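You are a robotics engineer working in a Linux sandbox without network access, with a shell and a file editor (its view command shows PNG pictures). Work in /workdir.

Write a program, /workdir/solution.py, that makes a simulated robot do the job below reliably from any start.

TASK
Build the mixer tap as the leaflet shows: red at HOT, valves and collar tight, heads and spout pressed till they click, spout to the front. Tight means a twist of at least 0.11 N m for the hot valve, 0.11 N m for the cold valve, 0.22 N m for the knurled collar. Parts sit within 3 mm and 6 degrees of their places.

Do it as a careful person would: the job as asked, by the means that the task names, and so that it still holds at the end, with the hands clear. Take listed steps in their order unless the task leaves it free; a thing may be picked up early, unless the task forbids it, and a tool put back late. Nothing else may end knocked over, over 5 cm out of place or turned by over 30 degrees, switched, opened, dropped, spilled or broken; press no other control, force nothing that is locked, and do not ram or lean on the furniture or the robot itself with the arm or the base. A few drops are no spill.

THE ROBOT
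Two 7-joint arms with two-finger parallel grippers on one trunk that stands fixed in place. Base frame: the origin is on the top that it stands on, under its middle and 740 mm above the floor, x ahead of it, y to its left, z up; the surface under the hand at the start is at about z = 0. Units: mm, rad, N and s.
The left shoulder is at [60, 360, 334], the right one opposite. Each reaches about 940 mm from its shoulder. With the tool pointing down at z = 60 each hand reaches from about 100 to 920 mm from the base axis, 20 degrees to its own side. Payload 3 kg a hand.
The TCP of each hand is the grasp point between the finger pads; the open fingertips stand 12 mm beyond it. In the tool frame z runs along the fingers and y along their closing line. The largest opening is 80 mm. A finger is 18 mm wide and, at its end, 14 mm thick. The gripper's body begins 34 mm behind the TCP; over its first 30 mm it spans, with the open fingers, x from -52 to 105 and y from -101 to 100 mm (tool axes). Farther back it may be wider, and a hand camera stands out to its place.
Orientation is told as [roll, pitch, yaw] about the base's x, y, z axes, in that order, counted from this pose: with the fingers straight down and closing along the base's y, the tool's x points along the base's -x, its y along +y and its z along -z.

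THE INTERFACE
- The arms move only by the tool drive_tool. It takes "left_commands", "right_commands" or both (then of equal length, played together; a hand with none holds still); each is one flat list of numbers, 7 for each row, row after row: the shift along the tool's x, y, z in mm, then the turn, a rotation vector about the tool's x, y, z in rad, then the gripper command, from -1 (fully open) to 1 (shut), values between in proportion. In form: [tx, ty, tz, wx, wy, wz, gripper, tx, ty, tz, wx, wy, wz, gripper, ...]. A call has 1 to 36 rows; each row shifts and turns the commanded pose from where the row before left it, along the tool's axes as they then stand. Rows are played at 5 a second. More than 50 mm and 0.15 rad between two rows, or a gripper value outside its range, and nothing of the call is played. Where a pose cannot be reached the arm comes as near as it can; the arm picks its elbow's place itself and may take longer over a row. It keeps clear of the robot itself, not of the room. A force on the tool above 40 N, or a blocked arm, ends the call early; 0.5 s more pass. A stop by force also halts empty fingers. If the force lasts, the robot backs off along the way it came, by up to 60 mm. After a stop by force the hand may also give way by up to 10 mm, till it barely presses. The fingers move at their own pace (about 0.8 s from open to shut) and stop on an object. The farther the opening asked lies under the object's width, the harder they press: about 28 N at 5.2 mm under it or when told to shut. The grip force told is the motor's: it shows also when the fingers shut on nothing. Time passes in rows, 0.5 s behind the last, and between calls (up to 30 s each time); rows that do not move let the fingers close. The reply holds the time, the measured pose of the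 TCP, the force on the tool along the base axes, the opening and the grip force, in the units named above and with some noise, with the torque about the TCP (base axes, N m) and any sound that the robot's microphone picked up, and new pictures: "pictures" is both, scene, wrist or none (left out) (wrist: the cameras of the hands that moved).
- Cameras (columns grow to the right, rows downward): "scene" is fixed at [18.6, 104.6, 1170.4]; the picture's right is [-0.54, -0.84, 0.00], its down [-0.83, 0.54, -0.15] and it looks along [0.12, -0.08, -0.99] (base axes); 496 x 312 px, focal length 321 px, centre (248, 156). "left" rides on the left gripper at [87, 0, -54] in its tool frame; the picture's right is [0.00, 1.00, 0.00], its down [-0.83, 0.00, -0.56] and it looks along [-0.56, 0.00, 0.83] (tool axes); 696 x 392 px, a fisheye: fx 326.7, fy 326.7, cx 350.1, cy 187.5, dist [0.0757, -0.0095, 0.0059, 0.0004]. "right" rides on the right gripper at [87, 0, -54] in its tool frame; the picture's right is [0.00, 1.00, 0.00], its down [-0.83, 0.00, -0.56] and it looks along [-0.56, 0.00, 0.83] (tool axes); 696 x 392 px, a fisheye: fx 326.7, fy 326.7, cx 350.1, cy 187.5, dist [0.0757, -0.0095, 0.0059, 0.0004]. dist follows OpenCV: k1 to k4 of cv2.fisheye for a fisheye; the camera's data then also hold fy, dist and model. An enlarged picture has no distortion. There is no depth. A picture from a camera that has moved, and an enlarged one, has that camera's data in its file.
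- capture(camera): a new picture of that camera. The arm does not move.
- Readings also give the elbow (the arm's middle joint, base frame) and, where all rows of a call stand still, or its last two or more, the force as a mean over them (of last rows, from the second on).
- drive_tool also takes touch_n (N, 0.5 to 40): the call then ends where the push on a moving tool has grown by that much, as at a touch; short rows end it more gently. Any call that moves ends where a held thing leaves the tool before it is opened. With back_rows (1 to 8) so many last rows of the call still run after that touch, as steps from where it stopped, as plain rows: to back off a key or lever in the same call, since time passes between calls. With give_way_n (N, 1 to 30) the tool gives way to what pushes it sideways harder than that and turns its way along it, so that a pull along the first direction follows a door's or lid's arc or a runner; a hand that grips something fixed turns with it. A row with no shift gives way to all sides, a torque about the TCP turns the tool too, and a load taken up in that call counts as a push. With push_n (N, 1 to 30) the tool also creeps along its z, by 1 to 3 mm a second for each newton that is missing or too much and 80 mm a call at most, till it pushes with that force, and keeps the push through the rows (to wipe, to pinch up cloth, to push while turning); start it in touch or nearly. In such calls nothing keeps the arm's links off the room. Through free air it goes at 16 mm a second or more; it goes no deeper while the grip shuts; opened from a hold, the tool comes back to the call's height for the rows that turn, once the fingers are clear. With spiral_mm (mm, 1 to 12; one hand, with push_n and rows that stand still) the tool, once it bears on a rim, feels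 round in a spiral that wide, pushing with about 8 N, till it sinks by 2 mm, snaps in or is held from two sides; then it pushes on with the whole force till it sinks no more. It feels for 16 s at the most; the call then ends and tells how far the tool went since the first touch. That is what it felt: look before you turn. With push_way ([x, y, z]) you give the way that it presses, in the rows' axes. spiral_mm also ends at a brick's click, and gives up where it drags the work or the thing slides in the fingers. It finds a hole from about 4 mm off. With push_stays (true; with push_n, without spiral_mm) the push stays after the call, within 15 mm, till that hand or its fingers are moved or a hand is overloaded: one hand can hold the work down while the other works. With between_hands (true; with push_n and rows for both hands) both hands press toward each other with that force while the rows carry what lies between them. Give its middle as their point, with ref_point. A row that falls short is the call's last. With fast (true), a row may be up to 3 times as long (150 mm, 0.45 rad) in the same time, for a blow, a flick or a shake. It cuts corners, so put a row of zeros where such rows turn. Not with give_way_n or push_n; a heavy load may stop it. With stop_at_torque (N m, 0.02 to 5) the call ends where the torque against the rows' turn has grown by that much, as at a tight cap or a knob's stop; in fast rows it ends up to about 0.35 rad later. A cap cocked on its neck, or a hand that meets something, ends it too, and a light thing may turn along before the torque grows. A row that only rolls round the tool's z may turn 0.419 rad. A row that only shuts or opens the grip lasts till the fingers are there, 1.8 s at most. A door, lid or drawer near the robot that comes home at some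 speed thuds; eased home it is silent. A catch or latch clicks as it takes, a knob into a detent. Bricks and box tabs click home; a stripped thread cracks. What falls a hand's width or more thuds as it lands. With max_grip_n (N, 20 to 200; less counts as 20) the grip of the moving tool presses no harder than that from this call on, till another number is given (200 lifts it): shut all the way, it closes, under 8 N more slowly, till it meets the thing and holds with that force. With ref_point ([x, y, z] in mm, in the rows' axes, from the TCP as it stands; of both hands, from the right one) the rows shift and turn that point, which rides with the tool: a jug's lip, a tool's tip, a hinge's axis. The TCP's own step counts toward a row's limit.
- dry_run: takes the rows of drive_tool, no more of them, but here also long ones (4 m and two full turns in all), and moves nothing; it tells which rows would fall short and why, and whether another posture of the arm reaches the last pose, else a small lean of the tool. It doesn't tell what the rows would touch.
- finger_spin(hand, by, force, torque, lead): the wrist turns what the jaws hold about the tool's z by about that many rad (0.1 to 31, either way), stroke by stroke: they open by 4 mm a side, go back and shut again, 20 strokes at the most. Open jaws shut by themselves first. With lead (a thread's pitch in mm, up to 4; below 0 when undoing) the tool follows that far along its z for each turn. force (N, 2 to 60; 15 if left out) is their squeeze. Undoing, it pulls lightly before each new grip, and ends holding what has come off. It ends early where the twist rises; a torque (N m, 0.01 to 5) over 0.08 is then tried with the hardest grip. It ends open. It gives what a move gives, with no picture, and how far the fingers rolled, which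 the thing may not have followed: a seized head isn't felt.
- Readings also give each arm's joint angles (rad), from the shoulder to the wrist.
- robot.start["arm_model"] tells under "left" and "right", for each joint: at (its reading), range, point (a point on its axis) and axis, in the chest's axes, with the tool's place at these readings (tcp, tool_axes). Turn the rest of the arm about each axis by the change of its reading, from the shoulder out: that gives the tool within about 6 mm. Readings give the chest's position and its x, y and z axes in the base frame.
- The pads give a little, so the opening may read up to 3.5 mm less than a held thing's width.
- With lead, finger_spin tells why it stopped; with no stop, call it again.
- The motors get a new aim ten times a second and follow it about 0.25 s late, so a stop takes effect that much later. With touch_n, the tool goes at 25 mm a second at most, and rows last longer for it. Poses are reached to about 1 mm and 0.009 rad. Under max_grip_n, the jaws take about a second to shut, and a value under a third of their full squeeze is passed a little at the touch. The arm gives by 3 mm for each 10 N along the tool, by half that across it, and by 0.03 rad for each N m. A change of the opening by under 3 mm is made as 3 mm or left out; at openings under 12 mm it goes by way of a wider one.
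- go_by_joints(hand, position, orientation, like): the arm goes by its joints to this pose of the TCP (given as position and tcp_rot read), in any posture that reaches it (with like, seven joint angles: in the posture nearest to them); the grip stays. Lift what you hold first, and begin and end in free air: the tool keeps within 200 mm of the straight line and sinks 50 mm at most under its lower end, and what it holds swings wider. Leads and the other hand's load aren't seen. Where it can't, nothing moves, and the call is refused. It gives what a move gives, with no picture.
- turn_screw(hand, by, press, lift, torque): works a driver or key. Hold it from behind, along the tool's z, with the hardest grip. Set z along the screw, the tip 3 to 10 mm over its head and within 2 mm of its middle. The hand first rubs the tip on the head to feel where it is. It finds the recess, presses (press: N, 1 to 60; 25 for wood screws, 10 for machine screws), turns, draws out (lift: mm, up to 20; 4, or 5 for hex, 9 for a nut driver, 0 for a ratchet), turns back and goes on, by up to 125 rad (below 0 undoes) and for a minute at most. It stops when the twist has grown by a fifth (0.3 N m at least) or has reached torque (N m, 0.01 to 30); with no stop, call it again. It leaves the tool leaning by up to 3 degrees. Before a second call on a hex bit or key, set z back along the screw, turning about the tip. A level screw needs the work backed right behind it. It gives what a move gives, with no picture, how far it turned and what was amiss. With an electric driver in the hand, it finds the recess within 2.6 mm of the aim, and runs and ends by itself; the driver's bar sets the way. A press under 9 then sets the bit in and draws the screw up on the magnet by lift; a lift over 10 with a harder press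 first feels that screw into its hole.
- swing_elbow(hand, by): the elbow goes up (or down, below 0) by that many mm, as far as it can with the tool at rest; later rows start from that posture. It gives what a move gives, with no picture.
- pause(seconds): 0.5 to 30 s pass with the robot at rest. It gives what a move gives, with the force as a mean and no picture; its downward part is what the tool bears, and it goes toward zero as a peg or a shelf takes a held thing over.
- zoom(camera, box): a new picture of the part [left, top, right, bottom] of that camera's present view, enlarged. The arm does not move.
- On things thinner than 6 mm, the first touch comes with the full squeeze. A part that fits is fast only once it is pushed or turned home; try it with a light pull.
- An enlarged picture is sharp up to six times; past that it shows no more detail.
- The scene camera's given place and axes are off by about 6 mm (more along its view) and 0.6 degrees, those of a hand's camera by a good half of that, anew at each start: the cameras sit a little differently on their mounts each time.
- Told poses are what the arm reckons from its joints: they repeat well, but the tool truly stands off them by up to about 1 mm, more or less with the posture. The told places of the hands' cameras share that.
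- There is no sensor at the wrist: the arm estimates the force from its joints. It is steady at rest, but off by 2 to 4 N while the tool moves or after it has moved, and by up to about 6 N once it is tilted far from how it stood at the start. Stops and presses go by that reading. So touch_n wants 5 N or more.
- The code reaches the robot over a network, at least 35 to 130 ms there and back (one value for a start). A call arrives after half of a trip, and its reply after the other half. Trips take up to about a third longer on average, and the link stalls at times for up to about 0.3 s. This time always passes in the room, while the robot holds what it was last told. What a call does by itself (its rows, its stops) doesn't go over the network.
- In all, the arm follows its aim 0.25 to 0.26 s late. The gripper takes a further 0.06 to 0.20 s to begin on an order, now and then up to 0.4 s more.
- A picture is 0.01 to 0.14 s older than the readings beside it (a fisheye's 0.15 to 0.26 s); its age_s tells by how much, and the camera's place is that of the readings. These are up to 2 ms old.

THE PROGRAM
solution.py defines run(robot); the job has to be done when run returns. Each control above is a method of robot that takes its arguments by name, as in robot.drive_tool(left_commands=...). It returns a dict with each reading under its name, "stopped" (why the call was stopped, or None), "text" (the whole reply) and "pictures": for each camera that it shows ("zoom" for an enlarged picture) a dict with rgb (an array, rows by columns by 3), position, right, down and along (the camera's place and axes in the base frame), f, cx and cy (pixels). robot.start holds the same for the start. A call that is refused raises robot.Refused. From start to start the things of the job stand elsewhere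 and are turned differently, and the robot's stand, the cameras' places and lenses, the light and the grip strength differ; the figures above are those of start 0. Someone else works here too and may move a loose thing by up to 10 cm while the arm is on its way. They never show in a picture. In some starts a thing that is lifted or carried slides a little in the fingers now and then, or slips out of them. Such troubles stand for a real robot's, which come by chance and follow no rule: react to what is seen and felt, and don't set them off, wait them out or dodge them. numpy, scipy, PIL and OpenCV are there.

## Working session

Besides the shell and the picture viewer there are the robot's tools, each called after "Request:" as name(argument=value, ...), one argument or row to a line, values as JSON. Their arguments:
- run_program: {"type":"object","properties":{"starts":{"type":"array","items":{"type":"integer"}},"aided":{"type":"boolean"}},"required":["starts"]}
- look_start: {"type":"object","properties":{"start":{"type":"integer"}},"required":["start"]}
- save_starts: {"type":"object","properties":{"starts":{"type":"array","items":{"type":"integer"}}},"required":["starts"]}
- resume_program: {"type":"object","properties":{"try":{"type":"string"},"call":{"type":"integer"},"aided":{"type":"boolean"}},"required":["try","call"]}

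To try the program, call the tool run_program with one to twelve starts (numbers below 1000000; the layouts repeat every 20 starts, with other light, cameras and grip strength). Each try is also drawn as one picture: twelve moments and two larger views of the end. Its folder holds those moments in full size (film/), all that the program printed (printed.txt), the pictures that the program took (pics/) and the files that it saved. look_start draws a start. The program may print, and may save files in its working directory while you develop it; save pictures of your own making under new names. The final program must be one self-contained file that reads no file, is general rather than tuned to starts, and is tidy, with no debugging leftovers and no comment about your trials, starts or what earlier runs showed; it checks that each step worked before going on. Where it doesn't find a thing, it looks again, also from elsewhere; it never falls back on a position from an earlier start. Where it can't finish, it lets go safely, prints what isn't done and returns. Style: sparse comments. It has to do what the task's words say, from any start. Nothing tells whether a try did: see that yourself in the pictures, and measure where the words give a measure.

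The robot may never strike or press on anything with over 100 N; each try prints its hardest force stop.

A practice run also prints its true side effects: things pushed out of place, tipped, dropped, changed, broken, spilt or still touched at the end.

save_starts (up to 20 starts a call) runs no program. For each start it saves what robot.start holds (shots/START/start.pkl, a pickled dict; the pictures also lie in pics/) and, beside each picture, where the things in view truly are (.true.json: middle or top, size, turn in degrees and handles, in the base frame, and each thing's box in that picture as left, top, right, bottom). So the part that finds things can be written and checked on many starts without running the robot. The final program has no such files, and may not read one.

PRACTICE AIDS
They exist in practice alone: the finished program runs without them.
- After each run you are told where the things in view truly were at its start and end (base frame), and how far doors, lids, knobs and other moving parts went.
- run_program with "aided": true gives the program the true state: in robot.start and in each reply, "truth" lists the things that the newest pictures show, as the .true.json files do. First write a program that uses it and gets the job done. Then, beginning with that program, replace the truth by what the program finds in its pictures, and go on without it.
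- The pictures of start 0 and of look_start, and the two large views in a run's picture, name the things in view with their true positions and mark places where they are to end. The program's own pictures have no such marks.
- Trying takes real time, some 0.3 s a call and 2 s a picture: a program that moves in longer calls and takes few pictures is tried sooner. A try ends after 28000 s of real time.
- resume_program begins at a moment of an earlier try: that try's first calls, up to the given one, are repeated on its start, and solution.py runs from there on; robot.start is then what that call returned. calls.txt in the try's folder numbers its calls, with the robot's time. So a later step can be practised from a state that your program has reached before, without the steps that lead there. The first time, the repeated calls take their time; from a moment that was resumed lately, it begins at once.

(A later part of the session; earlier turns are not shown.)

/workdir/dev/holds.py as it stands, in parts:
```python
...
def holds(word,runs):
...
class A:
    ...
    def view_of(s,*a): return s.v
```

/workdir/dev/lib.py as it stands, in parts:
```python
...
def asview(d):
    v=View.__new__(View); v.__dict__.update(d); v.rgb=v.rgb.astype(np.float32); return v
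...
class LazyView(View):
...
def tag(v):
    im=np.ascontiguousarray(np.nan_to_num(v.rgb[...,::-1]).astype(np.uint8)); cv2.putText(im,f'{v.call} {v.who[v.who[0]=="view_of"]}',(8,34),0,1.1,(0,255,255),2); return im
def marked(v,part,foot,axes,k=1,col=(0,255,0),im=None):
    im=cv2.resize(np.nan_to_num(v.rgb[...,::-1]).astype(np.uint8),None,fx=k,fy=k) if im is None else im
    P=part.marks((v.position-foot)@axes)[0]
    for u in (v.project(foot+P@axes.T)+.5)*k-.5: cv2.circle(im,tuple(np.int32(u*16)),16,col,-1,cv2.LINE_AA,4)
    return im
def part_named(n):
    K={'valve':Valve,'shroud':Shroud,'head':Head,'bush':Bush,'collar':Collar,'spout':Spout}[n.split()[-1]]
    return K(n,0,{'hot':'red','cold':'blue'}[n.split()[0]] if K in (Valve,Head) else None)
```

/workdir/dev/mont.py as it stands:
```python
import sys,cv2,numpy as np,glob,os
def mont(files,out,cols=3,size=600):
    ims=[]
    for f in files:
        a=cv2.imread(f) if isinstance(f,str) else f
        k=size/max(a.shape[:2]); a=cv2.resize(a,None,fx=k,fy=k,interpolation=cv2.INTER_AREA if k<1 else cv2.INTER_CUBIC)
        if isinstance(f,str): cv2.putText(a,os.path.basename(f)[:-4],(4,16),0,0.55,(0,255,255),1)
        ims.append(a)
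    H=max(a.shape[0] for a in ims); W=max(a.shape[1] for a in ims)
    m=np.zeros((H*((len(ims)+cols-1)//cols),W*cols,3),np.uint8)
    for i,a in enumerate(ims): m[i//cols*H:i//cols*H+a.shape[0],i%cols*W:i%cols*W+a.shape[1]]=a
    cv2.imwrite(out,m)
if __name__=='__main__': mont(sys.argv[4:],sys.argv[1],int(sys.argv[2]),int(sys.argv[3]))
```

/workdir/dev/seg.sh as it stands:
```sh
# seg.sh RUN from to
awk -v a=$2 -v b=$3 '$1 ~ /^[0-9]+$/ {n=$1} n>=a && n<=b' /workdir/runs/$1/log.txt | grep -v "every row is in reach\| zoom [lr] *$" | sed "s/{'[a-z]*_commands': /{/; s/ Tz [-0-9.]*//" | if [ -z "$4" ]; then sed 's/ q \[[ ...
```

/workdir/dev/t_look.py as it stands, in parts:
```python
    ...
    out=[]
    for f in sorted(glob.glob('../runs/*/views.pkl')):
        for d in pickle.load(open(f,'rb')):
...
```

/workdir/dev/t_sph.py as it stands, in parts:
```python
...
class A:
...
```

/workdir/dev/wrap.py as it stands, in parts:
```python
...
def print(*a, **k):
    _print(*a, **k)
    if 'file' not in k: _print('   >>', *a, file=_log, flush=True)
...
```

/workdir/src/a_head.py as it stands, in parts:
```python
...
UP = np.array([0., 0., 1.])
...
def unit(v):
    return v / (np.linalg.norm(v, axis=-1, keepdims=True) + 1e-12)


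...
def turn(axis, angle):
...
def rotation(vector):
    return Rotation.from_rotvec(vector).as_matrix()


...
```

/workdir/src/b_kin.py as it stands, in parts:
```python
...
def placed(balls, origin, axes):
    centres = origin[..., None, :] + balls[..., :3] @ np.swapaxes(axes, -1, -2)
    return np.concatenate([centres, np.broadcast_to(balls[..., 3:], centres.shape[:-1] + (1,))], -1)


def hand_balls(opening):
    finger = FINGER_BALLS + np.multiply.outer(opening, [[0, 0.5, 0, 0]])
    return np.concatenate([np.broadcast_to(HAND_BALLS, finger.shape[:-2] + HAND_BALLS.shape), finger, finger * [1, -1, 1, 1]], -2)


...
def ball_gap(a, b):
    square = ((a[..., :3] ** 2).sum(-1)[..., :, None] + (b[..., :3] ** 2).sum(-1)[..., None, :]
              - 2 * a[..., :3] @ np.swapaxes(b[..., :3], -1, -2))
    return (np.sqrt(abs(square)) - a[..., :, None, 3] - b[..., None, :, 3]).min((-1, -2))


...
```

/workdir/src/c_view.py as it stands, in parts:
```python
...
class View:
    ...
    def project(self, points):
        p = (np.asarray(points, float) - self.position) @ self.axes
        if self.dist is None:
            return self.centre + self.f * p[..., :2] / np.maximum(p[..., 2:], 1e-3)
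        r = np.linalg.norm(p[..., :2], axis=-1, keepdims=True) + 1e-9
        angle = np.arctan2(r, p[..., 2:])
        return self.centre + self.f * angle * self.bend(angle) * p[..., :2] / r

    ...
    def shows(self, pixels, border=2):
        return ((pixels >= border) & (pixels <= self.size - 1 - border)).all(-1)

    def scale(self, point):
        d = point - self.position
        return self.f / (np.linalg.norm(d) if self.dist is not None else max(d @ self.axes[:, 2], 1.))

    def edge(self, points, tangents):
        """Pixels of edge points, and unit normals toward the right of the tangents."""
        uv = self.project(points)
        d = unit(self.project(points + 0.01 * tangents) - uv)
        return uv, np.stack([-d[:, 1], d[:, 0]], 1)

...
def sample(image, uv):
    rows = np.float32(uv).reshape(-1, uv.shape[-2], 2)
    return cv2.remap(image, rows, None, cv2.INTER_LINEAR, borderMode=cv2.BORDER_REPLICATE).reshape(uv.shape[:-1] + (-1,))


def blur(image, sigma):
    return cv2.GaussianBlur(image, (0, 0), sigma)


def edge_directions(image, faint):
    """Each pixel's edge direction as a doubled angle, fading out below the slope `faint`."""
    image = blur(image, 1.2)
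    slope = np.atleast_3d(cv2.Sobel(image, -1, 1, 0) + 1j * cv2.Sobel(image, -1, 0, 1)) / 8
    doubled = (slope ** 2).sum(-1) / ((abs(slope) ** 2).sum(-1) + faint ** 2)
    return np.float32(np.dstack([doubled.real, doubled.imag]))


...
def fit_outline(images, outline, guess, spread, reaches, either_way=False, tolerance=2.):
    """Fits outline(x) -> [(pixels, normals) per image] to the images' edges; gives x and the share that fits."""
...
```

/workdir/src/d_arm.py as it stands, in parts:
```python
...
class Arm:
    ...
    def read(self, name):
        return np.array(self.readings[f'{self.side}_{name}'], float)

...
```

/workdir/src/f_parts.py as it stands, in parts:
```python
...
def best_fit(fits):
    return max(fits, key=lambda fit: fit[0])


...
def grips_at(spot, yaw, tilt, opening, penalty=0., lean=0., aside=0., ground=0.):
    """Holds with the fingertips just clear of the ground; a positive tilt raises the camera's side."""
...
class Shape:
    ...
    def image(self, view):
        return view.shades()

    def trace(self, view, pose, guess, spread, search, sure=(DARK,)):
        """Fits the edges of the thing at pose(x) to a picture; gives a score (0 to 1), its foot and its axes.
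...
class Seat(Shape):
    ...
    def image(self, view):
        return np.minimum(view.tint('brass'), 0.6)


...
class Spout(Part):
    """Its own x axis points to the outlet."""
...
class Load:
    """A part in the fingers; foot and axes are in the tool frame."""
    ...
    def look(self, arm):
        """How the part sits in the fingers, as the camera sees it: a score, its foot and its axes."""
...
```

```bash
cd /workdir && sh dev/seg.sh 040_start4 682 695; echo; sh dev/seg.sh 040_start4 791 860 | grep -v "jump<travel\|look_down\|settle"; cat dev/show.py
```

```text
682 set_opening<back_off drive r  1121.3 [274.2, 99.8, 184.7] [0.0, 0.0, 1.836] F [0.5, 0.1, -1.1] w 14.1
   # ===== spout -0.11
683 set_opening<come_over<take drive r  1122.8 [274.2, 99.8, 184.7] [0.0, 0.0, 1.836] F [0.5, 0.1, -1.1] w 44.2
684 jump<travel<take_up go_by r  1124.2 [314.5, 72.9, 188.4] [0.061, 0.14, 1.683] F [-0.3, 0.6, -1.2] w 44.2
685 jump<travel<take_up go_by r  1125.8 [426.5, -57.0, 195.4] [-0.045, 0.677, 0.985] F [1.7, 0.2, -1.9] w 44.2
687 picture<view_of<look_closely captu r 
   # look spout 0.83 [ 380.54 -150.15    3.  ] [ 1.04 -0.1   0.  ] [-1.   -0.01 -0.04] [-0.04  0.    1.  ]
688 line<reach<descend drive r  1127.9 [426.6, -56.2, 195.6] [-0.045, 0.679, 1.026] F [1.3, -0.4, -1.6] w 44.2
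690 line<descend<take drive r {24, 'touch_n': 10} 1133.4 [376.5, -149.7, 148.6] [-0.045, 0.679, 1.026] F [0.9, -0.2, -2.3] w 44.2
691 settle<descend<take drive r  1134.2 [375.0, -149.7, 149.8] [-0.045, 0.679, 1.026] F [1.4, -0.1, -2.8] w 44.2
692 set_opening<take<fetch drive r  1135.6 [375.1, -149.7, 149.7] [-0.045, 0.679, 1.026] F [1.8, -0.2, -2.7] w 22.1
693 line<lift<take drive r  1136.4 [376.0, -149.4, 149.7] [-0.038, 0.684, 1.032] F [-1.4, 0.2, -1.7] w 22.1
694 line<lift<take drive r {23, 'touch_n': 18, 'give_way_n': 2} 1141.6 [377.5, -150.1, 192.6] [-0.08, 0.651, 1.016] F [0.8, 1.2, -4.5] w 22.4
695 line<withdraw<take drive r  1145.0 [427.4, -55.6, 196.8] [-0.08, 0.651, 1.018] F [0.9, -0.8, -3.9] w 22.1

   # fallen 0.99 [114.8  -41.99  17.48] [ 0.07  1.   -0.02]
   # closer 0.42 [118.71 -32.96  12.5 ] [-0.02  1.    0.02]
   # ===== spout -0.22
816 set_opening<come_over<take drive l  1358.0 [391.8, 359.5, 738.6] [0.105, -0.101, -0.805] F [-0.6, 2.5, -1.7] w 44.2
824 picture<view_of<look_closely captu l 
   # look spout 0.62 [116.74 -41.92  18.75] [-1.99 -8.98  4.75] [ 0.85  0.53 -0.  ] [ 0.53 -0.85 -0.04]
   # look spout 0.73 [116.43 -42.6   16.84] [-0.3  -0.68 -1.91] [0.84 0.53 0.02] [ 0.54 -0.84 -0.05]
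825 line<reach<descend drive l  1375.5 [197.8, -171.0, 79.3] [-0.022, -0.215, 2.138] F [-1.4, 2.3, -0.3] w 44.2
827 line<descend<take drive l {14, 'touch_n': 10} 1379.0 [194.8, -166.8, 15.1] [-0.017, -0.22, 2.138] F [-1.5, 4.5, 2.9] w 43.8
828 set_opening<take<fetch drive l  1380.4 [194.3, -167.3, 14.8] [-0.012, -0.218, 2.141] F [-2.8, 2.1, 0.6] w 21.8
829 line<reach<lift drive l {12, 'touch_n': 20} 1383.5 [194.6, -167.8, 59.6] [-0.017, -0.223, 2.145] F [-1.2, 3.2, -5.0] w 21.8
830 line<withdraw<take drive l  1384.7 [197.0, -171.0, 79.4] [-0.017, -0.223, 2.145] F [-1.6, 2.2, -6.0] w 21.8
832 picture<view_of<look captu l 
   # hold 0.41 [ 0.21 -0.61 -0.91] [-0.46  0.35  0.16] TRUE off [ 1.9  1.7 -0.1] tilt 91 vs 93
837 picture<view_of<look captu l 
   # hold 0.45 [ 0.03 -0.78 -2.36] [-0.93  0.18  0.28] TRUE off [ 2.   1.6 -1.1] tilt 2 vs 0
838 line<reach<descend drive l  1407.4 [275.3, 94.4, 313.8] [0.002, 1.403, -1.578] F [-0.5, 2.7, -3.7] w 21.8
840 line<descend<lower drive l {9, 'touch_n': 10} 1409.9 [275.1, 94.6, 272.0] [0.003, 1.403, -1.576] F [0.5, 2.4, -2.0] w 21.8
841 line<lower<insert drive l {24, 'touch_n': 6} 1415.5 [275.1, 94.8, 230.0] [0.007, 1.403, -1.573] F [0.9, 3.8, -0.3] w 21.8 stopped in row 24 (left hand): the force on the tool changed by as much as was asked; the commanded pose now lies on the row
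   # short [0.11 0.28 2.07]
843 picture<view_of<look captu l 
   # hold 0.53 [1.81 0.82 3.03] [ 0.39  1.49 -0.18] TRUE off [ 1.8  1.8 -1.3] tilt 1 vs 0
   # updated TRUE off [ 0.7  1.2 -1.1] tilt 1 vs 2
   # front [-1.   -0.01 -0.  ]
844 push_down<insert drive l {10, 'push_n': 30, 'push_way': [-0.99, -0.0, 0.17], 'give_way_n': 3} 1424.3 [274.8, 96.5, 226.8] [0.007, 1.409, -1.573] F [1.6, 5.6, 23.4] w 21.8 heard: snap
845 set_opening<let_go<insert drive l  1426.6 [274.8, 96.5, 226.8] [0.003, 1.407, -1.575] F [0.8, 2.6, -0.1] w 37.8
846 line<withdraw<let_go drive l  1429.4 [273.2, 12.0, 224.8] [0.002, 1.407, -1.578] F [0.7, 4.3, -0.9] w 37.8
848 picture<view_of<done captu l 
   # DONE spout [275.87 106.01  81.2 ] ([216.0, 101.0, 195.0], -91.0, 0, [82.0, 308.0])
   # cpu 121.3
from lib import *
name,a,b=sys.argv[1],int(sys.argv[2]),int(sys.argv[3])
vs=[v for v in run_views(name) if a<=v.call<=b]
mont([tag(v) for v in vs],'/workdir/tmp/a.png',int(sys.argv[4]) if len(sys.argv)>4 else 5,int(sys.argv[5]) if len(sys.argv)>5 else 330)
```

```bash
cd /workdir/dev && cat holds.py t_sph.py && cat > tmp_v.py <<'E'
from holds import *
ims=[]
for run,v,L,c,t in holds('spout',['040_start4']):
    if v.call in (697,701,837):
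        s,f,a=L.look(A(v)); ims.append(marked(v,L.part,v.tool_p+v.tool_R@f,v.tool_R@a)); ims.append(tag(v))
mont(ims,'/workdir/tmp/a.png',2,696)
E
python tmp_v.py
```

```text
from lib import *
def holds(word,runs):
    out=[]
    for d in sorted(sum((glob.glob(f'/workdir/runs/{a}*/views.pkl') for a in runs),[])):
        run=d.split('/')[-2]
        for v in run_views(run):
            if 'look' in v.who and v.load and word in v.load[0] and v.truth:
                part=part_named(v.load[0]); L=Load.__new__(Load); L.part=part; _,L.foot,L.axes=v.load
                c=v.tool_p+v.tool_R@(L.foot+L.axes[:,2]*part.height/2)
                T=v.truth; T=T['things'] if isinstance(T,dict) else T
                t=min((t for t in T if t['name'].split()[-1]==part.name.split()[-1]),key=lambda t:np.linalg.norm(t['centre']-c),default=None)
                if t: out.append((run,v,L,(t['centre']-v.tool_p)@v.tool_R,t))
    return out
class A:
    def __init__(s,v): s.p,s.R,s.v,s.opening=v.tool_p,v.tool_R,v,v.opening
    def view_of(s,*a): return s.v
from lib import *
def collect():
    out=[]
    for f in sorted(glob.glob('../runs/0[2-9]*/views.pkl')):
        run=f.split('/')[2]
        for d in pickle.load(open(f,'rb')):
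            if d.get('load') and d['load'][0]=='spout' and d.get('truth') and 'look' in d['who']:
                t=d['truth']; t=t['things'] if isinstance(t,dict) else t; t=[x for x in t if 'swan' in x['name']]
                if t: out.append(dict(d,run=run,truth=t[0]))
    pickle.dump(out,open('../data/spout_holds.pkl','wb'))
if 'c' in sys.argv: collect()
V=[LazyView(d) for d in pickle.load(open('../data/spout_holds.pkl','rb'))]
class A:
    def __init__(s,v): s.p,s.R,s.v=v.tool_p,v.tool_R,v
    def view_of(s,*a): return s.v
sp=Spout('spout',0); sp.foot=np.zeros(3); ims=[]
def yawerr(v,axes): a=v.tool_R@axes; return np.degrees(wrap(np.arctan2(a[1,0],a[0,0])-np.radians(v.truth['yaw']-90)))
if __name__=='__main__':
  for v in V:
    L=Load(sp,v.tool_p,v.tool_R); L.foot,L.axes=v.load[1:]
    s,f,a=L.look(A(v)); print(v.run,v.call,L.axes[:,0],'%.2f yaw err %.1f -> %.1f'%(s,yawerr(v,L.axes),yawerr(v,a)),f-L.foot,v.truth['centre']-(v.tool_p+v.tool_R@(f+a@[59,0,114.4])))
    ims.append(marked(v,sp,v.tool_p+v.tool_R@f,v.tool_R@a))
  k=eval(sys.argv[-1]); ims=[ims[i] for i in k]
  cv2.imwrite('../tmp/a.png',np.vstack([np.hstack(ims[i:i+2]) for i in range(0,len(ims),2)]))
```

View /workdir/tmp/a.png

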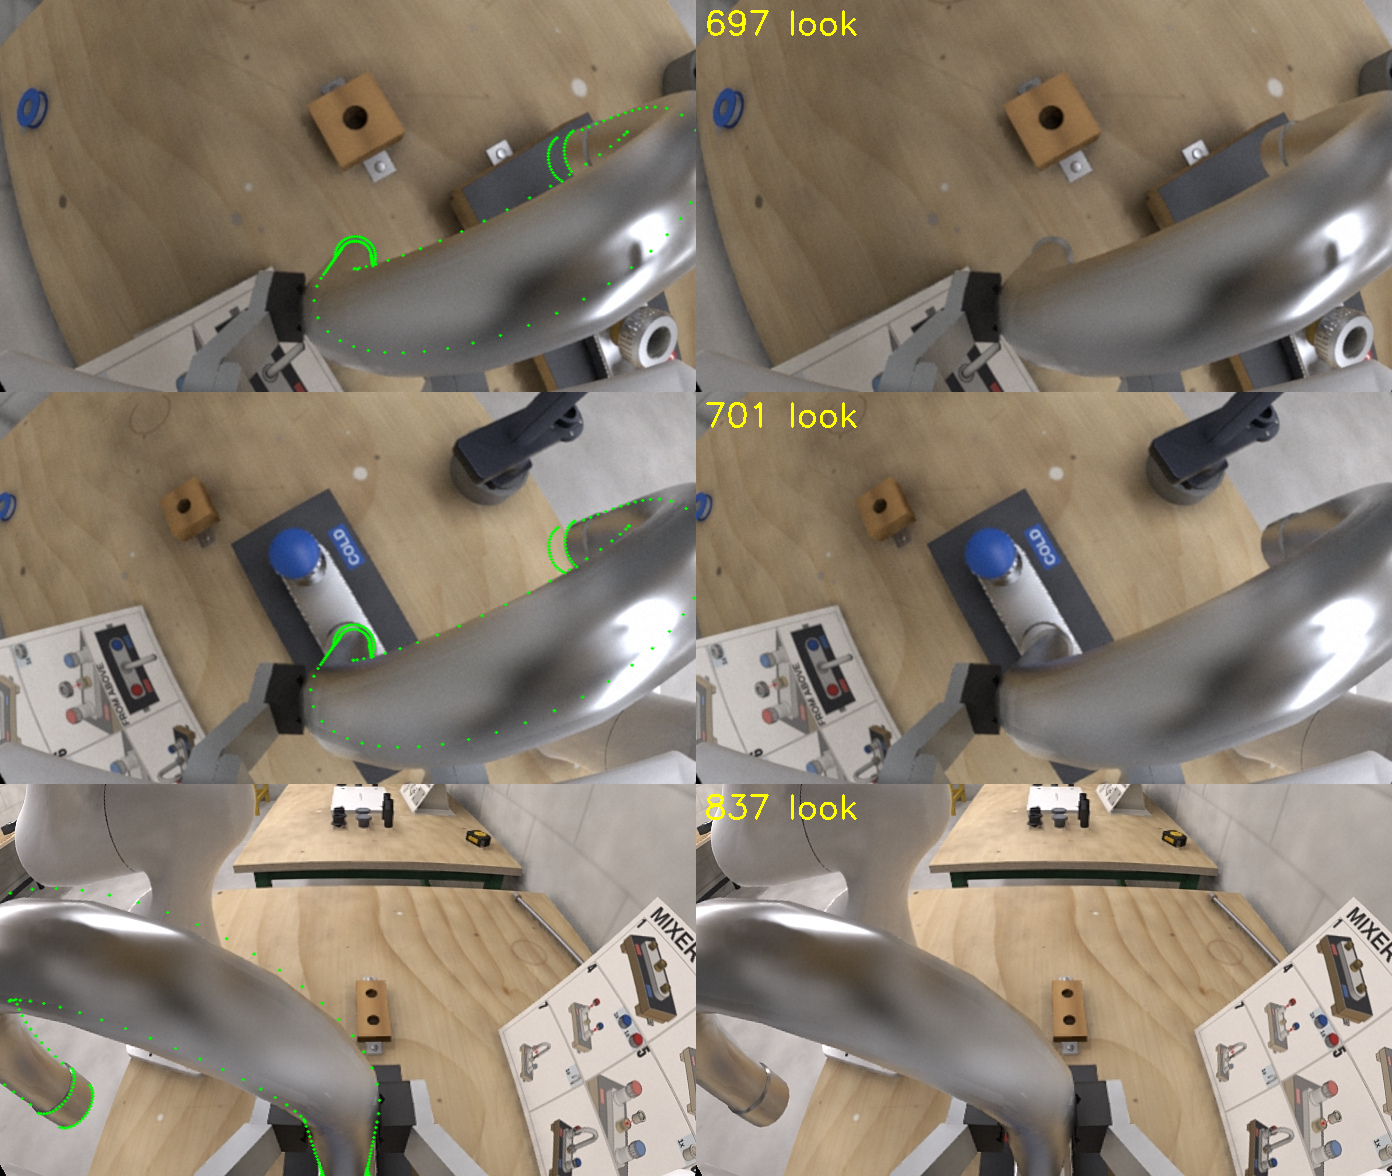

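```bash
cd /workdir && cat src/c_view.py; sed -n 20,50p src/a_head.py
```

```text
# ---------------------------------------------------------------- pictures

MOUNT = np.array([86.6, 0., -53.4])
MOUNT_AXES = turn(1, -0.5972) @ turn(2, np.pi / 2)
# Edges of the finger on the tool's +y side, y counted from its pad; the first six outline the dark pad.
FINGER_EDGES = np.array([
    [8.86, 9.45, 7.50, 9.04, 9.40, -5.60], [8.67, 8.00, -6.06, -8.69, 7.98, -6.07],
    [-8.23, 7.97, -5.93, -8.09, 0.09, -5.79], [-8.63, 0.01, -5.80, -8.52, -0.10, 0.64],
    [-9.09, -0.10, 5.49, -7.39, 0.01, 11.01], [7.76, -0.43, 10.35, 8.50, 9.00, 9.96],
    [9.17, 15.63, -6.27, 10.55, 25.21, -22.74], [-9.82, 15.13, -18.56, -8.78, 8.06, -6.28],
    [8.79, 12.27, -23.22, 0.77, 12.08, -23.34], [9.09, 14.13, 8.97, 9.01, 14.29, -5.95]]).reshape(-1, 2, 3)


class View:
    """A picture and the camera that took it."""

    def __init__(self, picture, position, axes):
        self.rgb = np.asarray(picture['rgb'], np.float32)
        self.position, self.axes = position, axes
        self.f, self.dist = picture['f'], picture.get('dist')
        self.centre = np.array([picture['cx'], picture['cy']]) - 0.5
        self.size = np.array(self.rgb.shape[1::-1])

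    def bend(self, angle):
        return 1 + sum(k * angle ** (2 * i + 2) for i, k in enumerate(self.dist))

    def project(self, points):
        p = (np.asarray(points, float) - self.position) @ self.axes
        if self.dist is None:
            return self.centre + self.f * p[..., :2] / np.maximum(p[..., 2:], 1e-3)
        r = np.linalg.norm(p[..., :2], axis=-1, keepdims=True) + 1e-9
        angle = np.arctan2(r, p[..., 2:])
        return self.centre + self.f * angle * self.bend(angle) * p[..., :2] / r

    def ray(self, pixels):
        xy = (np.asarray(pixels, float) - self.centre) / self.f
        r = np.linalg.norm(xy, axis=-1, keepdims=True) + 1e-9
        angle = np.arctan(r)
        if self.dist is not None:
            for _ in range(12):
                angle = r / self.bend(angle)
        return np.concatenate([np.sin(angle) * xy / r, np.cos(angle)], -1) @ self.axes.T

    def on_level(self, pixels, z):
        d = self.ray(pixels)
        return self.position + d * (z - self.position[2]) / np.minimum(d[..., 2:], -1e-3)

    def shows(self, pixels, border=2):
        return ((pixels >= border) & (pixels <= self.size - 1 - border)).all(-1)

    def scale(self, point):
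        d = point - self.position
        return self.f / (np.linalg.norm(d) if self.dist is not None else max(d @ self.axes[:, 2], 1.))

    def edge(self, points, tangents):
        """Pixels of edge points, and unit normals toward the right of the tangents."""
        uv = self.project(points)
        d = unit(self.project(points + 0.01 * tangents) - uv)
        return uv, np.stack([-d[:, 1], d[:, 0]], 1)

    def brightness(self):
        return np.log(self.rgb.mean(2) + 12)

    def shades(self):
        """Whiteness, and the two hues that tell the parts from wood and from each other."""
        return np.dstack([self.tint('white'), 1.5 * self.tint('blue'), self.tint('red')])

    def tint(self, colour):
        weights = {'red': [1, -2, 1], 'blue': [-1, 0, 1], 'brass': [0, 1, -1], 'white': [0, 0, 1]}[colour]
        return np.log(self.rgb + 12) @ np.float32(weights)


class Patch:
    """A square cut from a view around a point, `half` mm to each side, with `px` pixels to the mm."""

    def __init__(self, view, point, half, px):
        self.view, self.zoom, self.shape = view, px / view.scale(point), (int(2 * half * px),) * 2
        self.offset = half * px - self.zoom * view.project(point)

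    def cut(self, image):
        frame = np.column_stack([self.zoom * np.eye(2), self.offset])
        return cv2.warpAffine(blur(image, 0.45 / self.zoom), frame, self.shape, borderMode=cv2.BORDER_REPLICATE)

    def drawn(self, foot, axes, pieces):
        """A drawing of a turned thing from its pieces (paint, *rings), the nearer ones covering the others."""
        canvas = np.zeros(self.shape + (2,), np.float32)
        level = (self.view.position - foot) @ axes[:, 2]
        for paint, *rings in sorted(pieces, key=lambda piece: min(level - piece[1][0], piece[-1][0] - level)):
            rims = np.vstack([radius * heading(ROUND) + z * UP for z, radius in rings])
            corners = np.clip(self.view.project(foot + rims @ axes.T) * self.zoom + self.offset, -2000, 2000)
            cv2.fillConvexPoly(canvas, cv2.convexHull(np.int32(corners * 16)), paint, shift=4)
        return canvas


def sample(image, uv):
    rows = np.float32(uv).reshape(-1, uv.shape[-2], 2)
    return cv2.remap(image, rows, None, cv2.INTER_LINEAR, borderMode=cv2.BORDER_REPLICATE).reshape(uv.shape[:-1] + (-1,))


def blur(image, sigma):
    return cv2.GaussianBlur(image, (0, 0), sigma)


def edge_directions(image, faint):
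    """Each pixel's edge direction as a doubled angle, fading out below the slope `faint`."""
    image = blur(image, 1.2)
    slope = np.atleast_3d(cv2.Sobel(image, -1, 1, 0) + 1j * cv2.Sobel(image, -1, 0, 1)) / 8
    doubled = (slope ** 2).sum(-1) / ((abs(slope) ** 2).sum(-1) + faint ** 2)
    return np.float32(np.dstack([doubled.real, doubled.imag]))


def rise(image, uv, step, either_way):
    """How much an image brightens across points or, where either way counts, how much it changes."""
    change = sample(image, uv + step) - sample(image, uv - step)
    return np.where(either_way, np.linalg.norm(change, axis=-1), change[..., 0])


def best_shift(image, uv, normals, reach, step, cap, either_way=False):
    """The shift in the picture at which an outline lies on the strongest edges."""
    k = np.arange(-reach, reach + step, step)
    shifts = np.stack(np.meshgrid(k, k), -1).reshape(-1, 1, 2)
    strength = rise(blur(image, step), uv + shifts, 1.8 * step * normals, either_way)
    return shifts[np.clip(strength, -cap, cap).sum(1).argmax(), 0]


def snap(image, uv, normals, reach, either_way=False, least=0.012):
    """For each point, the strongest edge along its normal."""
    k = np.arange(-reach - 1, reach + 1.1, 0.5)
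    slope = rise(image, uv + normals * k[:, None, None], normals / 2, either_way)
    i = slope.argmax(0)
    found = uv + normals * k[i, None]
    inside = ((found > 2) & (found < np.array(image.shape[1::-1]) - 3)).all(1)
    return found, inside & (slope.max(0) > least) & (i > 1) & (i < len(k) - 2)


def fit_outline(images, outline, guess, spread, reaches, either_way=False, tolerance=2.):
    """Fits outline(x) -> [(pixels, normals) per image] to the images' edges; gives x and the share that fits."""
    images = [blur(image, 1.3) for image in images]
    x = guess = np.array(guess, float)
    for reach in reaches:
        marks = [(n, *snap(image, uv, n, reach, either_way)) for image, (uv, n) in zip(images, outline(x))]
        seen = np.concatenate([m[2] for m in marks])

        def misses(x):
            return np.concatenate([((uv - m[1]) * m[0]).sum(1) for (uv, _), m in zip(outline(x), marks)])[seen]

        x = least_squares(lambda x: np.r_[misses(x), (x - guess) / spread], x, x_scale=spread,
                          loss='cauchy', f_scale=max(1.2, reach / 4), max_nfev=20).x
    return x, float((abs(misses(x)) < tolerance).sum() / len(seen))


def find_outline(image, outline, guess, spread, px, search, either_way=False):
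    """Like fit_outline for one image with px pixels to the mm, from up to `search` mm off."""
    uv, normals = outline(np.array(guess, float))
    uv = uv + best_shift(image, uv, normals, search * px, max(1., 0.45 * px), 0.5, either_way)
    rough = least_squares(lambda x: np.r_[(outline(x)[0] - uv).ravel() / px, (x - guess) / spread], guess, x_scale=spread).x
    return fit_outline([image], lambda x: [outline(x)], rough, spread,
                       (max(4., 1.1 * px), max(3., 0.6 * px), max(2.5, 0.35 * px)), either_way, max(1.2, 0.2 * px))


def fit_mount(pictures, opening):
    """The hand camera's true place and axes in the tool frame, from enlarged pictures of both fingers."""
    along = FINGER_EDGES[:, 1] - FINGER_EDGES[:, 0]
    points = (FINGER_EDGES[:, :1] + along[:, None] * np.linspace(0.1, 0.9, 10)[:, None]).reshape(-1, 3)
    points[:, 1] += opening / 2
    tangents = np.repeat(along, 10, 0)
    pad = np.arange(len(points)) < 60
    views = [View(picture, MOUNT, MOUNT_AXES) for picture in pictures]
    images = [view.brightness() for view in views]

    def outline(x):
        for view in views:
            view.position, view.axes = MOUNT + x[:3], rotation(x[3:]) @ MOUNT_AXES
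        return [view.edge(points * [1, s, 1], -s * tangents * [1, s, 1]) for view, s in zip(views, (-1, 1))]

    rough = np.vstack([uv[pad] + best_shift(image, uv[pad], n[pad], 160, 4., 0.7)
                       for image, (uv, n) in zip(images, outline(np.zeros(6)))])
    shift = least_squares(lambda x: (np.vstack([uv[pad] for uv, _ in outline(np.r_[x, 0, 0, 0])]) - rough).ravel(),
                          np.zeros(3)).x
    x, share = fit_outline(images, outline, np.r_[shift, 0, 0, 0], [2, 2, 2, .005, .005, .005], (16, 10, 6, 4), ~pad)
    return MOUNT + x[:3], rotation(x[3:]) @ MOUNT_AXES, share

def wrap(angle, middle=0., period=2 * np.pi):
    return (angle - middle + period / 2) % period - period / 2 + middle


def heading(angle):
    angle = np.asarray(angle, float)
    return np.stack([np.cos(angle), np.sin(angle), 0 * angle], -1)


def turn(axis, angle):
    angle = np.asarray(angle, float)
    i, j = (axis + 1) % 3, (axis + 2) % 3
    R = np.zeros(angle.shape + (3, 3))
    R[..., axis, axis] = 1
    R[..., i, i] = R[..., j, j] = np.cos(angle)
    R[..., j, i] = np.sin(angle)
    R[..., i, j] = -np.sin(angle)
    return R


def rotation(vector):
    return Rotation.from_rotvec(vector).as_matrix()


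def at_height(p, z):
    return np.array([p[0], p[1], z], float)


def flat_distance(a, b):
    return float(np.hypot(a[0] - b[0], a[1] - b[1]))
```

```bash
cd /workdir/dev && cat lib.py | head -70
```

```text
import pickle,glob,json,os,sys
from mont import mont
for f in sorted(glob.glob('/workdir/src/[a-z]_*.py')): exec(compile(open(f).read(),f,'exec'))
np.set_printoptions(precision=2,suppress=True,linewidth=170)
def asview(d):
    v=View.__new__(View); v.__dict__.update(d); v.rgb=v.rgb.astype(np.float32); return v
def ortho(v,P0,ex,ey,hx,hy,res,grid=5,gamma=1):
    xs=np.arange(-hx,hx,res); ys=np.arange(hy,-hy,-res)
    P=np.array(P0)+xs[None,:,None]*np.array(ex)+ys[:,None,None]*np.array(ey)
    uv=v.project(P).astype(np.float32)
    im=(255*(cv2.remap(v.rgb,uv[...,0],uv[...,1],cv2.INTER_LINEAR)[...,::-1]/255)**gamma).astype(np.uint8)
    if grid:
        o=im.copy()
        for g in range(-int(hx//grid)*grid,int(hx),grid):
            u=int((g+hx)/res); cv2.line(o,(u,0),(u,im.shape[0]),(255,0,0),1); cv2.putText(im,str(g),(u+2,12),0,0.35,(0,0,255),1)
        for g in range(-int(hy//grid)*grid,int(hy),grid):
            w=int((hy-g)/res); cv2.line(o,(0,w),(im.shape[1],w),(255,0,0),1); cv2.putText(im,str(g),(2,w-2),0,0.35,(0,0,255),1)
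        im=cv2.addWeighted(im,0.75,o,0.25,0)
    return im
def survey_data(i):
    out,zooms,truth=pickle.load(open(f'/workdir/data/s{i}.pkl','rb'))
    return [asview(v) for v in out],[asview(v) for v in zooms],truth
def overlay(v,p,foot,axes,half=40,size=320):
    c=foot+axes[:,2]*p.height/2; k=size/2/half/v.scale(c)
    M=np.column_stack([k*np.eye(2),size/2-k*v.project(c)])
    im=cv2.warpAffine(v.rgb[...,::-1].astype(np.uint8),M,(size,size))
    rs=[(z,r) for z,r,_ in p.rings] or [(z,s[2]) for s in p.sections for z in s[:2]]
    for z,r in rs:
        uv=v.project(foot+(r*heading(ROUND)+z*UP)@axes.T)*k+M[:,2]
        for u in uv: cv2.circle(im,tuple(np.int32(u*16)),8,(0,255,0),-1,cv2.LINE_AA,4)
    return im
def run_views(name):
    vs=pickle.load(open(f'/workdir/runs/{name}/views.pkl','rb'))
    return [LazyView(d) for d in vs]
class LazyView(View):
    def __init__(s,d): s.jpg=d.pop('rgb'); s.__dict__.update(d)
    rgb=property(lambda s: cv2.imdecode(s.jpg,1)[...,::-1].astype(np.float32))
def tag(v):
    im=np.ascontiguousarray(np.nan_to_num(v.rgb[...,::-1]).astype(np.uint8)); cv2.putText(im,f'{v.call} {v.who[v.who[0]=="view_of"]}',(8,34),0,1.1,(0,255,255),2); return im
def marked(v,part,foot,axes,k=1,col=(0,255,0),im=None):
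    im=cv2.resize(np.nan_to_num(v.rgb[...,::-1]).astype(np.uint8),None,fx=k,fy=k) if im is None else im
    P=part.marks((v.position-foot)@axes)[0]
    for u in (v.project(foot+P@axes.T)+.5)*k-.5: cv2.circle(im,tuple(np.int32(u*16)),16,col,-1,cv2.LINE_AA,4)
    return im
def part_named(n):
    K={'valve':Valve,'shroud':Shroud,'head':Head,'bush':Bush,'collar':Collar,'spout':Spout}[n.split()[-1]]
    return K(n,0,{'hot':'red','cold':'blue'}[n.split()[0]] if K in (Valve,Head) else None)
```

```bash
cd /workdir/dev && rm tmp_v.py && cat > t_de.py <<'E'
from holds import *
from scipy.optimize import differential_evolution
import time
if not os.path.exists('../data/holds.pkl') or 'c' in sys.argv:
    out=[]
    for f in sorted(glob.glob('../runs/*/views.pkl')):
        run=f.split('/')[2]
        if run<'025': continue
        for d in pickle.load(open(f,'rb')):
            if d.get('load') and d.get('truth') and 'look' in d['who']:
                n,foot,axes=d['load']; c=d['tool_p']+d['tool_R']@foot
                t=d['truth']; t=t['things'] if isinstance(t,dict) else t; t=[x for x in t if x['name'].split()[-1]==n.split()[-1]]
                if t: out.append(dict(d,run=run,truth=min(t,key=lambda t:np.linalg.norm(t['centre']-c))))
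    pickle.dump(out,open('../data/holds.pkl','wb'))
P=dict(pop=30,it=40,s1=0.5,s2=1.6,faint=0.012,search=1.5,prior=0.03,strategy='rand1bin',rec=.9,mut=(.3,.7))
exec(os.environ.get('X',''))
def hunt(self, view, pose, low, high, oddness):
    foot, axes = pose(np.zeros(len(low)))
    points, tangents, _ = self.marks((view.position - foot) @ axes)
    px = view.scale(foot + axes @ points.mean(0))
    edges = edge_directions(blur(self.image(view), 0.1*px), P['faint'])
    edges = 2*blur(edges, P['s1'] * px) + 3*blur(edges, P['s2'] * px)
    def misfit(x):
        feet, turns = pose(x.T)
        marks = feet[:, None] + points @ turns.mT
        uv = view.project(marks)
        along = unit(view.project(marks + 0.01 * tangents @ turns.mT) - uv) @ [1, 1j]
        return (sample(edges, uv) @ [1, -1j] * along ** 2 * view.shows(uv)).real.mean(1) + oddness(x.T)
    return differential_evolution(misfit, list(zip(low, high)), strategy=P['strategy'], popsize=P['pop'], maxiter=P['it'], mutation=P['mut'], recombination=P['rec'], polish=False, vectorized=True, updating='deferred', seed=0).x
def look(self, arm):
    def pose(x):
        swing = turn(1, x[..., 3]) @ turn(0, x[..., 4]) @ rotation(x[..., 5:6] * self.axes[:, 2])
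        return arm.p + (swing @ self.foot + x[..., :3]) @ arm.R.T - x[..., 6:] * UP, arm.R @ swing @ self.axes
    view = arm.view_of(); swivel=0.25*isinstance(self.part, Spout)+1e-6
    high=np.array([4,1,4,0.25,0.015,swivel,22]); low=np.r_[-high[:6],0]
    guess = hunt(self.part, view, pose, low, high, lambda x: P['prior']*np.linalg.norm(x/high,axis=-1))
    score, foot, axes = self.part.trace(view, pose, guess, [2, 0.5, 2, 0.1, 0.01, 0.01, .1], P['search'], ())
    return score, (foot - arm.p) @ arm.R, arm.R.T @ axes
rng=np.random.default_rng(1); ims=[]
for word in sys.argv[1].split(','):
    V=[LazyView(d) for d in pickle.load(open('../data/holds.pkl','rb')) if word in d['load'][0]]
    rows=[]; t0=time.time()
    def centre(part,f,a): return f+a@([59,0,114.4] if word=='spout' else part.height/2*UP)
    part=part_named(V[0].load[0]); V=[v for v in V if np.linalg.norm(centre(part,*v.load[1:])-(v.truth['centre']-v.tool_p)@v.tool_R)<40]
    V.sort(key=lambda v:-np.linalg.norm(centre(part,*v.load[1:])-(v.truth['centre']-v.tool_p)@v.tool_R)); V=V[:12]+V[12::max(1,len(V)//25)]
    for v in V:
        part=part_named(v.load[0]); L=Load.__new__(Load); L.part=part; _,L.foot,L.axes=v.load; c=(v.truth['centre']-v.tool_p)@v.tool_R
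        r=[]
        for fn in (Load.look,look)['n' in sys.argv:]:
            s,f,a=fn(L,A(v)); r+=[s,np.linalg.norm(centre(part,f,a)-c),abs(np.degrees(np.arccos(np.clip((v.tool_R@a)[2,2],-1,1)))-v.truth['tilt'])]
        rows.append(r)
        if r[-3]<.5 or r[-2]>2.5+1.5*(word=='spout') or r[-1]>3:
            print('  ',v.run,v.call,np.array(r),'nominal off',np.linalg.norm(centre(part,L.foot,L.axes)-c).round(1)); ims.append(marked(v,part,v.tool_p+v.tool_R@f,v.tool_R@a))
    print(word,len(V),'mean',np.mean(rows,0),'%.1f s each'%((time.time()-t0)/len(V)))
if ims: mont(ims[:12],'/workdir/tmp/a.png',*((3,560) if word=='spout' else (6,280)))
E
python t_de.py spout c
```

```text
   040_start4 701 [ 0.37 12.01  0.92  0.22 12.41  0.45] nominal off 8.9
   040_start4 708 [ 0.38  8.34  1.29  0.18 11.63  0.18] nominal off 8.9
   036_start8 889 [ 0.43  1.35  0.41  0.28 13.2   2.53] nominal off 5.5
   040_start14 781 [ 0.54  1.77  0.82  0.33 15.1   4.63] nominal off 1.7
   031_start7 744 [0.62 0.48 0.17 0.47 2.66 3.03] nominal off 0.5
spout 41 mean [0.69 1.82 0.46 0.68 2.21 0.64] 4.5 s each
```

```bash
cd /workdir/dev && sed -i 's/high=np.array(\[4,1,4,0.25,0.015,swivel,22\])/high=np.array([P["xz"],P["y"],P["xz"],P["tilt"],P["roll"],swivel,22])/; s/^P=dict(/P=dict(xz=4,y=1,tilt=.25,roll=.015,only=None,/; s/^    for v in V:$/    for v in [v for v in V if not P["only"] or (v.run,v.call) in P["only"]]:/; s/if r\[-3\]<.5 or/if P["only"] or r[-3]<.5 or/; s/^    score, foot, axes = self.part.trace(view, pose, guess/    if P["only"]: print(guess.round(3).tolist())\n&/' t_de.py && X="P.update(pop=150,it=80,roll=.1,y=3,only=[('040_start4',697),('040_start4',701),('040_start4',708),('036_start8',889),('040_start14',781),('040_start4',837)])" python t_de.py spout n
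```

```text
[2.766, 0.782, 3.133, 0.035, -0.082, -0.014, 11.708]
   040_start4 701 [0.48 1.96 1.09] nominal off 8.9
[2.796, 0.518, 2.815, 0.033, -0.084, -0.012, 11.457]
   040_start4 708 [0.61 1.05 0.02] nominal off 8.9
[1.536, -0.612, 3.24, 0.022, -0.079, -0.017, 9.662]
   040_start4 697 [0.83 0.94 0.17] nominal off 8.7
[-2.683, -1.674, 3.338, 0.103, -0.059, 0.034, 21.213]
   036_start8 889 [ 0.33 16.09  5.92] nominal off 5.5
[0.178, -0.522, 0.881, 0.085, 0.015, -0.011, 15.918]
   040_start14 781 [ 0.25 12.57  3.33] nominal off 1.7
[2.574, -1.469, -0.214, 0.054, 0.09, -0.08, 5.026]
   040_start4 837 [0.5  0.69 0.15] nominal off 0.9
spout 41 mean [0.5  5.55 1.78] 0.4 s each
```

View /workdir/tmp/a.png

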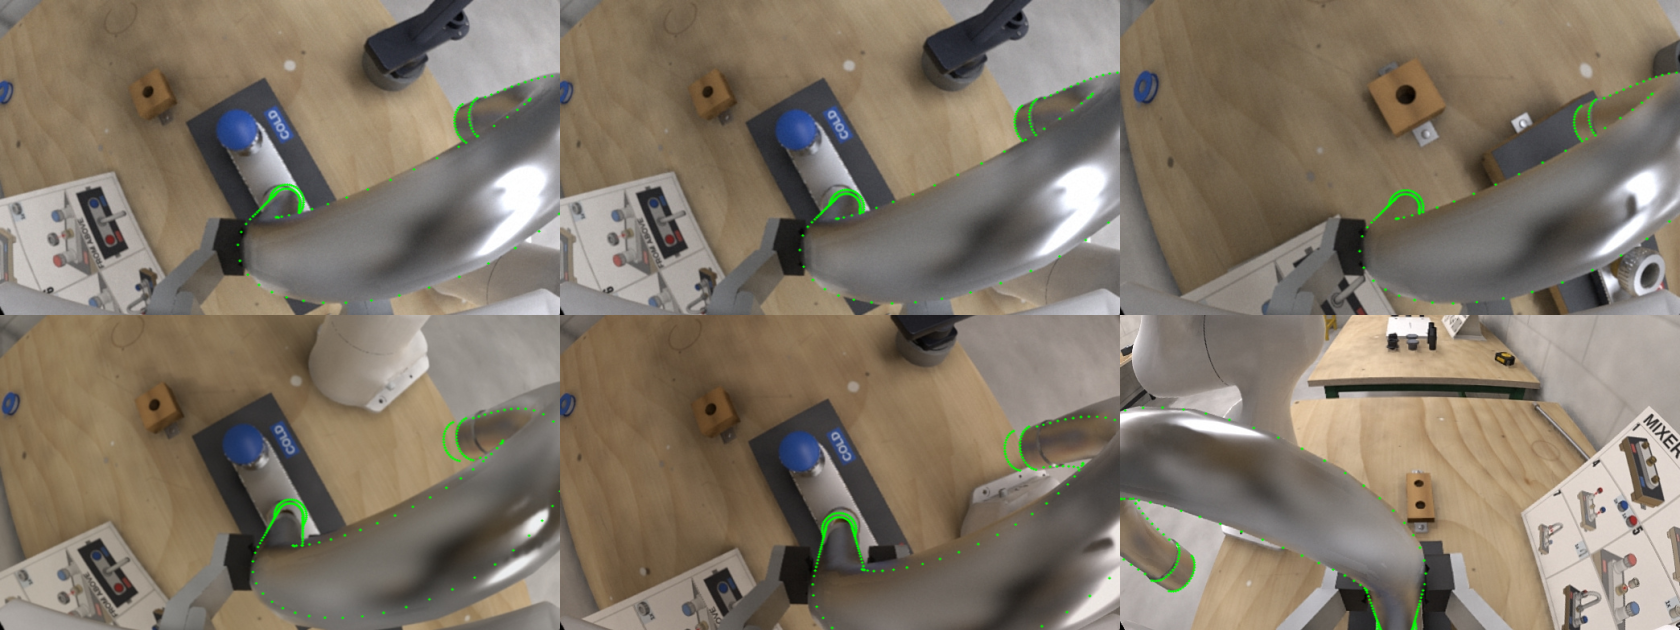

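```bash
cd /workdir/dev && python - <<'E'
s=open('t_de.py').read()
s=s.replace("    def misfit(x):","    uv=view.project(foot+points@axes.T); weights=1/(np.linalg.norm(uv[:,None]-uv,axis=-1)<P['near']*px).sum(1); weights/=weights.sum()\n    def misfit(x):").replace(".real.mean(1) +",".real @ weights +").replace("P=dict(","P=dict(near=4,")
open('t_de.py','w').write(s)
E
X="P.update(roll=.1,y=2)" python t_de.py spout n; python - <<'E'
from lib import *
sp=Spout('spout',0); sp.foot=np.zeros(3)
line=np.column_stack([sp.line(),np.full(len(sp.line()),11.)])
for h in (146,140,134,128):
  for tilt in (0.7,0.85,1.0):
    out=[]
    for sw in (1.05,.6,0):
        g=grips_at(h*UP,np.pi+sw,tilt,44); hb=placed(hand_balls(44),g.p[0],g.R[0]); hb=hb[(hand_balls(44)[:,2]<-25)]
        out.append(ball_gap(hb,line))
    print(h,tilt,np.array(out))
E
sed -n '/def hand_balls/,/^def arm_balls/p' ../src/b_kin.py
```

```text
   036_start8 889 [ 0.44 11.54  2.39] nominal off 5.5
   036_start6 714 [0.36 9.76 2.94] nominal off 2.8
   025_start4 679 [ 0.32 12.54  4.84] nominal off 2.1
   040_start14 781 [ 0.45 12.14  1.97] nominal off 1.7
   039_start6 723 [0.46 4.41 6.38] nominal off 1.0
   040_start12 745 [0.31 6.8  6.21] nominal off 0.9
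   025_start10 781 [ 0.44 12.64  4.45] nominal off 0.8
   040_start10 798 [ 0.39 13.86  6.02] nominal off 0.6
spout 41 mean [0.62 2.94 1.44] 0.4 s each
146 0.7 [6.98 8.1  8.52]
146 0.85 [11.25 12.1  12.36]
146 1.0 [14.94 15.52 15.64]
140 0.7 [5.55 6.5  6.74]
140 0.85 [10.2  10.78 11.04]
140 1.0 [14.23 14.49 14.62]
134 0.7 [4.47 5.04 1.89]
134 0.85 [9.46 9.72 9.84]
134 1.0 [13.78 13.85 13.88]
128 0.7 [ 3.7   2.53 -3.73]
128 0.85 [8.99 7.89 6.03]
128 1.0 [13.59 13.59 13.59]
def hand_balls(opening):
    finger = FINGER_BALLS + np.multiply.outer(opening, [[0, 0.5, 0, 0]])
    return np.concatenate([np.broadcast_to(HAND_BALLS, finger.shape[:-2] + HAND_BALLS.shape), finger, finger * [1, -1, 1, 1]], -2)


def arm_balls(side, q, tool):
```

```bash
cd /workdir/dev && python - <<'E'
s=open('t_de.py').read()
i=s.index('def hunt('); j=s.index('rng=np.random.default_rng(1)')
s=s[:i]+'''def promising(self, view, pose, guesses, count):
    foot, axes = pose(guesses[0])
    points, tangents, _ = self.marks((view.position - foot) @ axes)
    px = view.scale(foot + axes @ points.mean(0))
    edges = blur(edge_directions(blur(self.image(view), 0.1*px), P['faint']), P['s1']*px)
    uv=view.project(foot+points@axes.T); weights=1/(np.linalg.norm(uv[:,None]-uv,axis=-1)<P['near']*px).sum(1); weights/=weights.sum()
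    feet, turns = pose(guesses)
    marks = feet[:, None] + points @ turns.mT
    uv = view.project(marks)
    along = unit(view.project(marks + 0.01 * tangents @ turns.mT) - uv) @ [1, 1j]
    return guesses[np.argsort((sample(edges, uv) @ [1, -1j] * along ** 2 * view.shows(uv)).real @ weights)[:count]]
def look(self, arm):
    def pose(x):
        swing = turn(1, x[..., 3]) @ turn(0, x[..., 4]) @ rotation(x[..., 5:6] * self.axes[:, 2])
        return arm.p + (swing @ self.foot + x[..., :3]) @ arm.R.T, arm.R @ swing @ self.axes
    view = asview(dict(arm.view_of().__dict__,rgb=arm.view_of().rgb)); part=self.part; spread=np.array([2,.5,2,.1,P['rs'],P['ss']])
    fits=[]
    if P['mode']=='wide':
        image=part.image(view)
        for slide,roll,swivel in product((0,7,14,21),P['rolls'],P['swivels']):
            x=np.r_[-slide*arm.R[2],0,roll,swivel]
            foot,axes=pose(x); points,tangents,_=part.marks((view.position-foot)@axes)
            def outline(x):
                foot,axes=pose(x); return [view.edge(foot+points@axes.T,tangents@axes.T)]
            x,_=fit_outline([image],outline,x,spread,P['reaches'],True)
            s,f,a=part.trace(view,pose,x,spread,1,()); fits.append((s-.07*(slide>0),f,a))
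    else:
        r=np.random.default_rng(0); n=P['n']
        G=r.normal(0,1,(n,6))*r.uniform(0,1,(n,1))*[2,.5,2,.08,.08,.15]; G[:,:3]-=np.outer(22*r.random(n)**2,arm.R[2]); G[0]=0
        for x in [G[0],*promising(part,view,pose,G,P['k'])]:
            s,f,a=part.trace(view,pose,x,spread,P['search'],()); fits.append((s-.07*(np.linalg.norm(x[:3])>4),f,a))
    score,foot,axes=best_fit(fits)
    return score, (foot - arm.p) @ arm.R, arm.R.T @ axes
'''+s[j:]
s=s.replace("P=dict(","P=dict(mode='wide',rs=.05,ss=.05,rolls=[0],swivels=[-.2,-.1,0,.1,.2],reaches=(24,14,8),n=8000,k=30,jig=0,")
s=s.replace("        r=[]\n","""        r=[]
        if P['jig']:
            sw=turn(1,rng.normal(0,.04))@turn(0,rng.normal(0,.04))@rotation(rng.normal(0,.06)*L.axes[:,2]); L.foot=sw@(L.foot+rng.uniform(0,13)*v.tool_R[2]); L.axes=sw@L.axes
""")
open('t_ms.py','w').write(s)
E
(X="P.update(jig=1)" python t_ms.py spout n > ../tmp/o1 &  X="P.update(jig=1,mode='pre',s1=1.2)" python t_ms.py spout n > ../tmp/o2; wait); cat ../tmp/o1 ../tmp/o2
```

```text
   040_start4 701 [0.47 2.03 1.54] nominal off 14.1
   040_start4 708 [0.47 2.08 1.1 ] nominal off 15.5
   036_start8 889 [0.39 5.24 6.35] nominal off 9.8
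   031_start12 800 [ 0.67 12.96  5.7 ] nominal off 4.3
   036_start16 750 [0.49 0.98 1.13] nominal off 4.0
   040_start14 781 [0.48 1.13 0.21] nominal off 13.0
   040_start12 751 [0.46 9.97 4.83] nominal off 11.4
   039_start16 759 [0.47 1.68 2.7 ] nominal off 6.2
   039_start17 749 [0.44 5.69 6.14] nominal off 4.2
   040_start10 804 [0.43 6.3  6.47] nominal off 9.4
   039_start6 723 [0.41 5.48 7.82] nominal off 7.9
   040_start12 745 [0.37 5.51 7.15] nominal off 14.8
   025_start10 781 [0.39 5.9  6.9 ] nominal off 3.5
   039_start17 743 [0.36 5.72 5.91] nominal off 6.6
spout 41 mean [0.65 2.4  1.84] 1.4 s each
   040_start4 708 [0.43 1.42 1.14] nominal off 15.5
   040_start4 837 [0.39 9.7  0.82] nominal off 11.6
spout 41 mean [0.71 1.22 0.35] 1.4 s each
```

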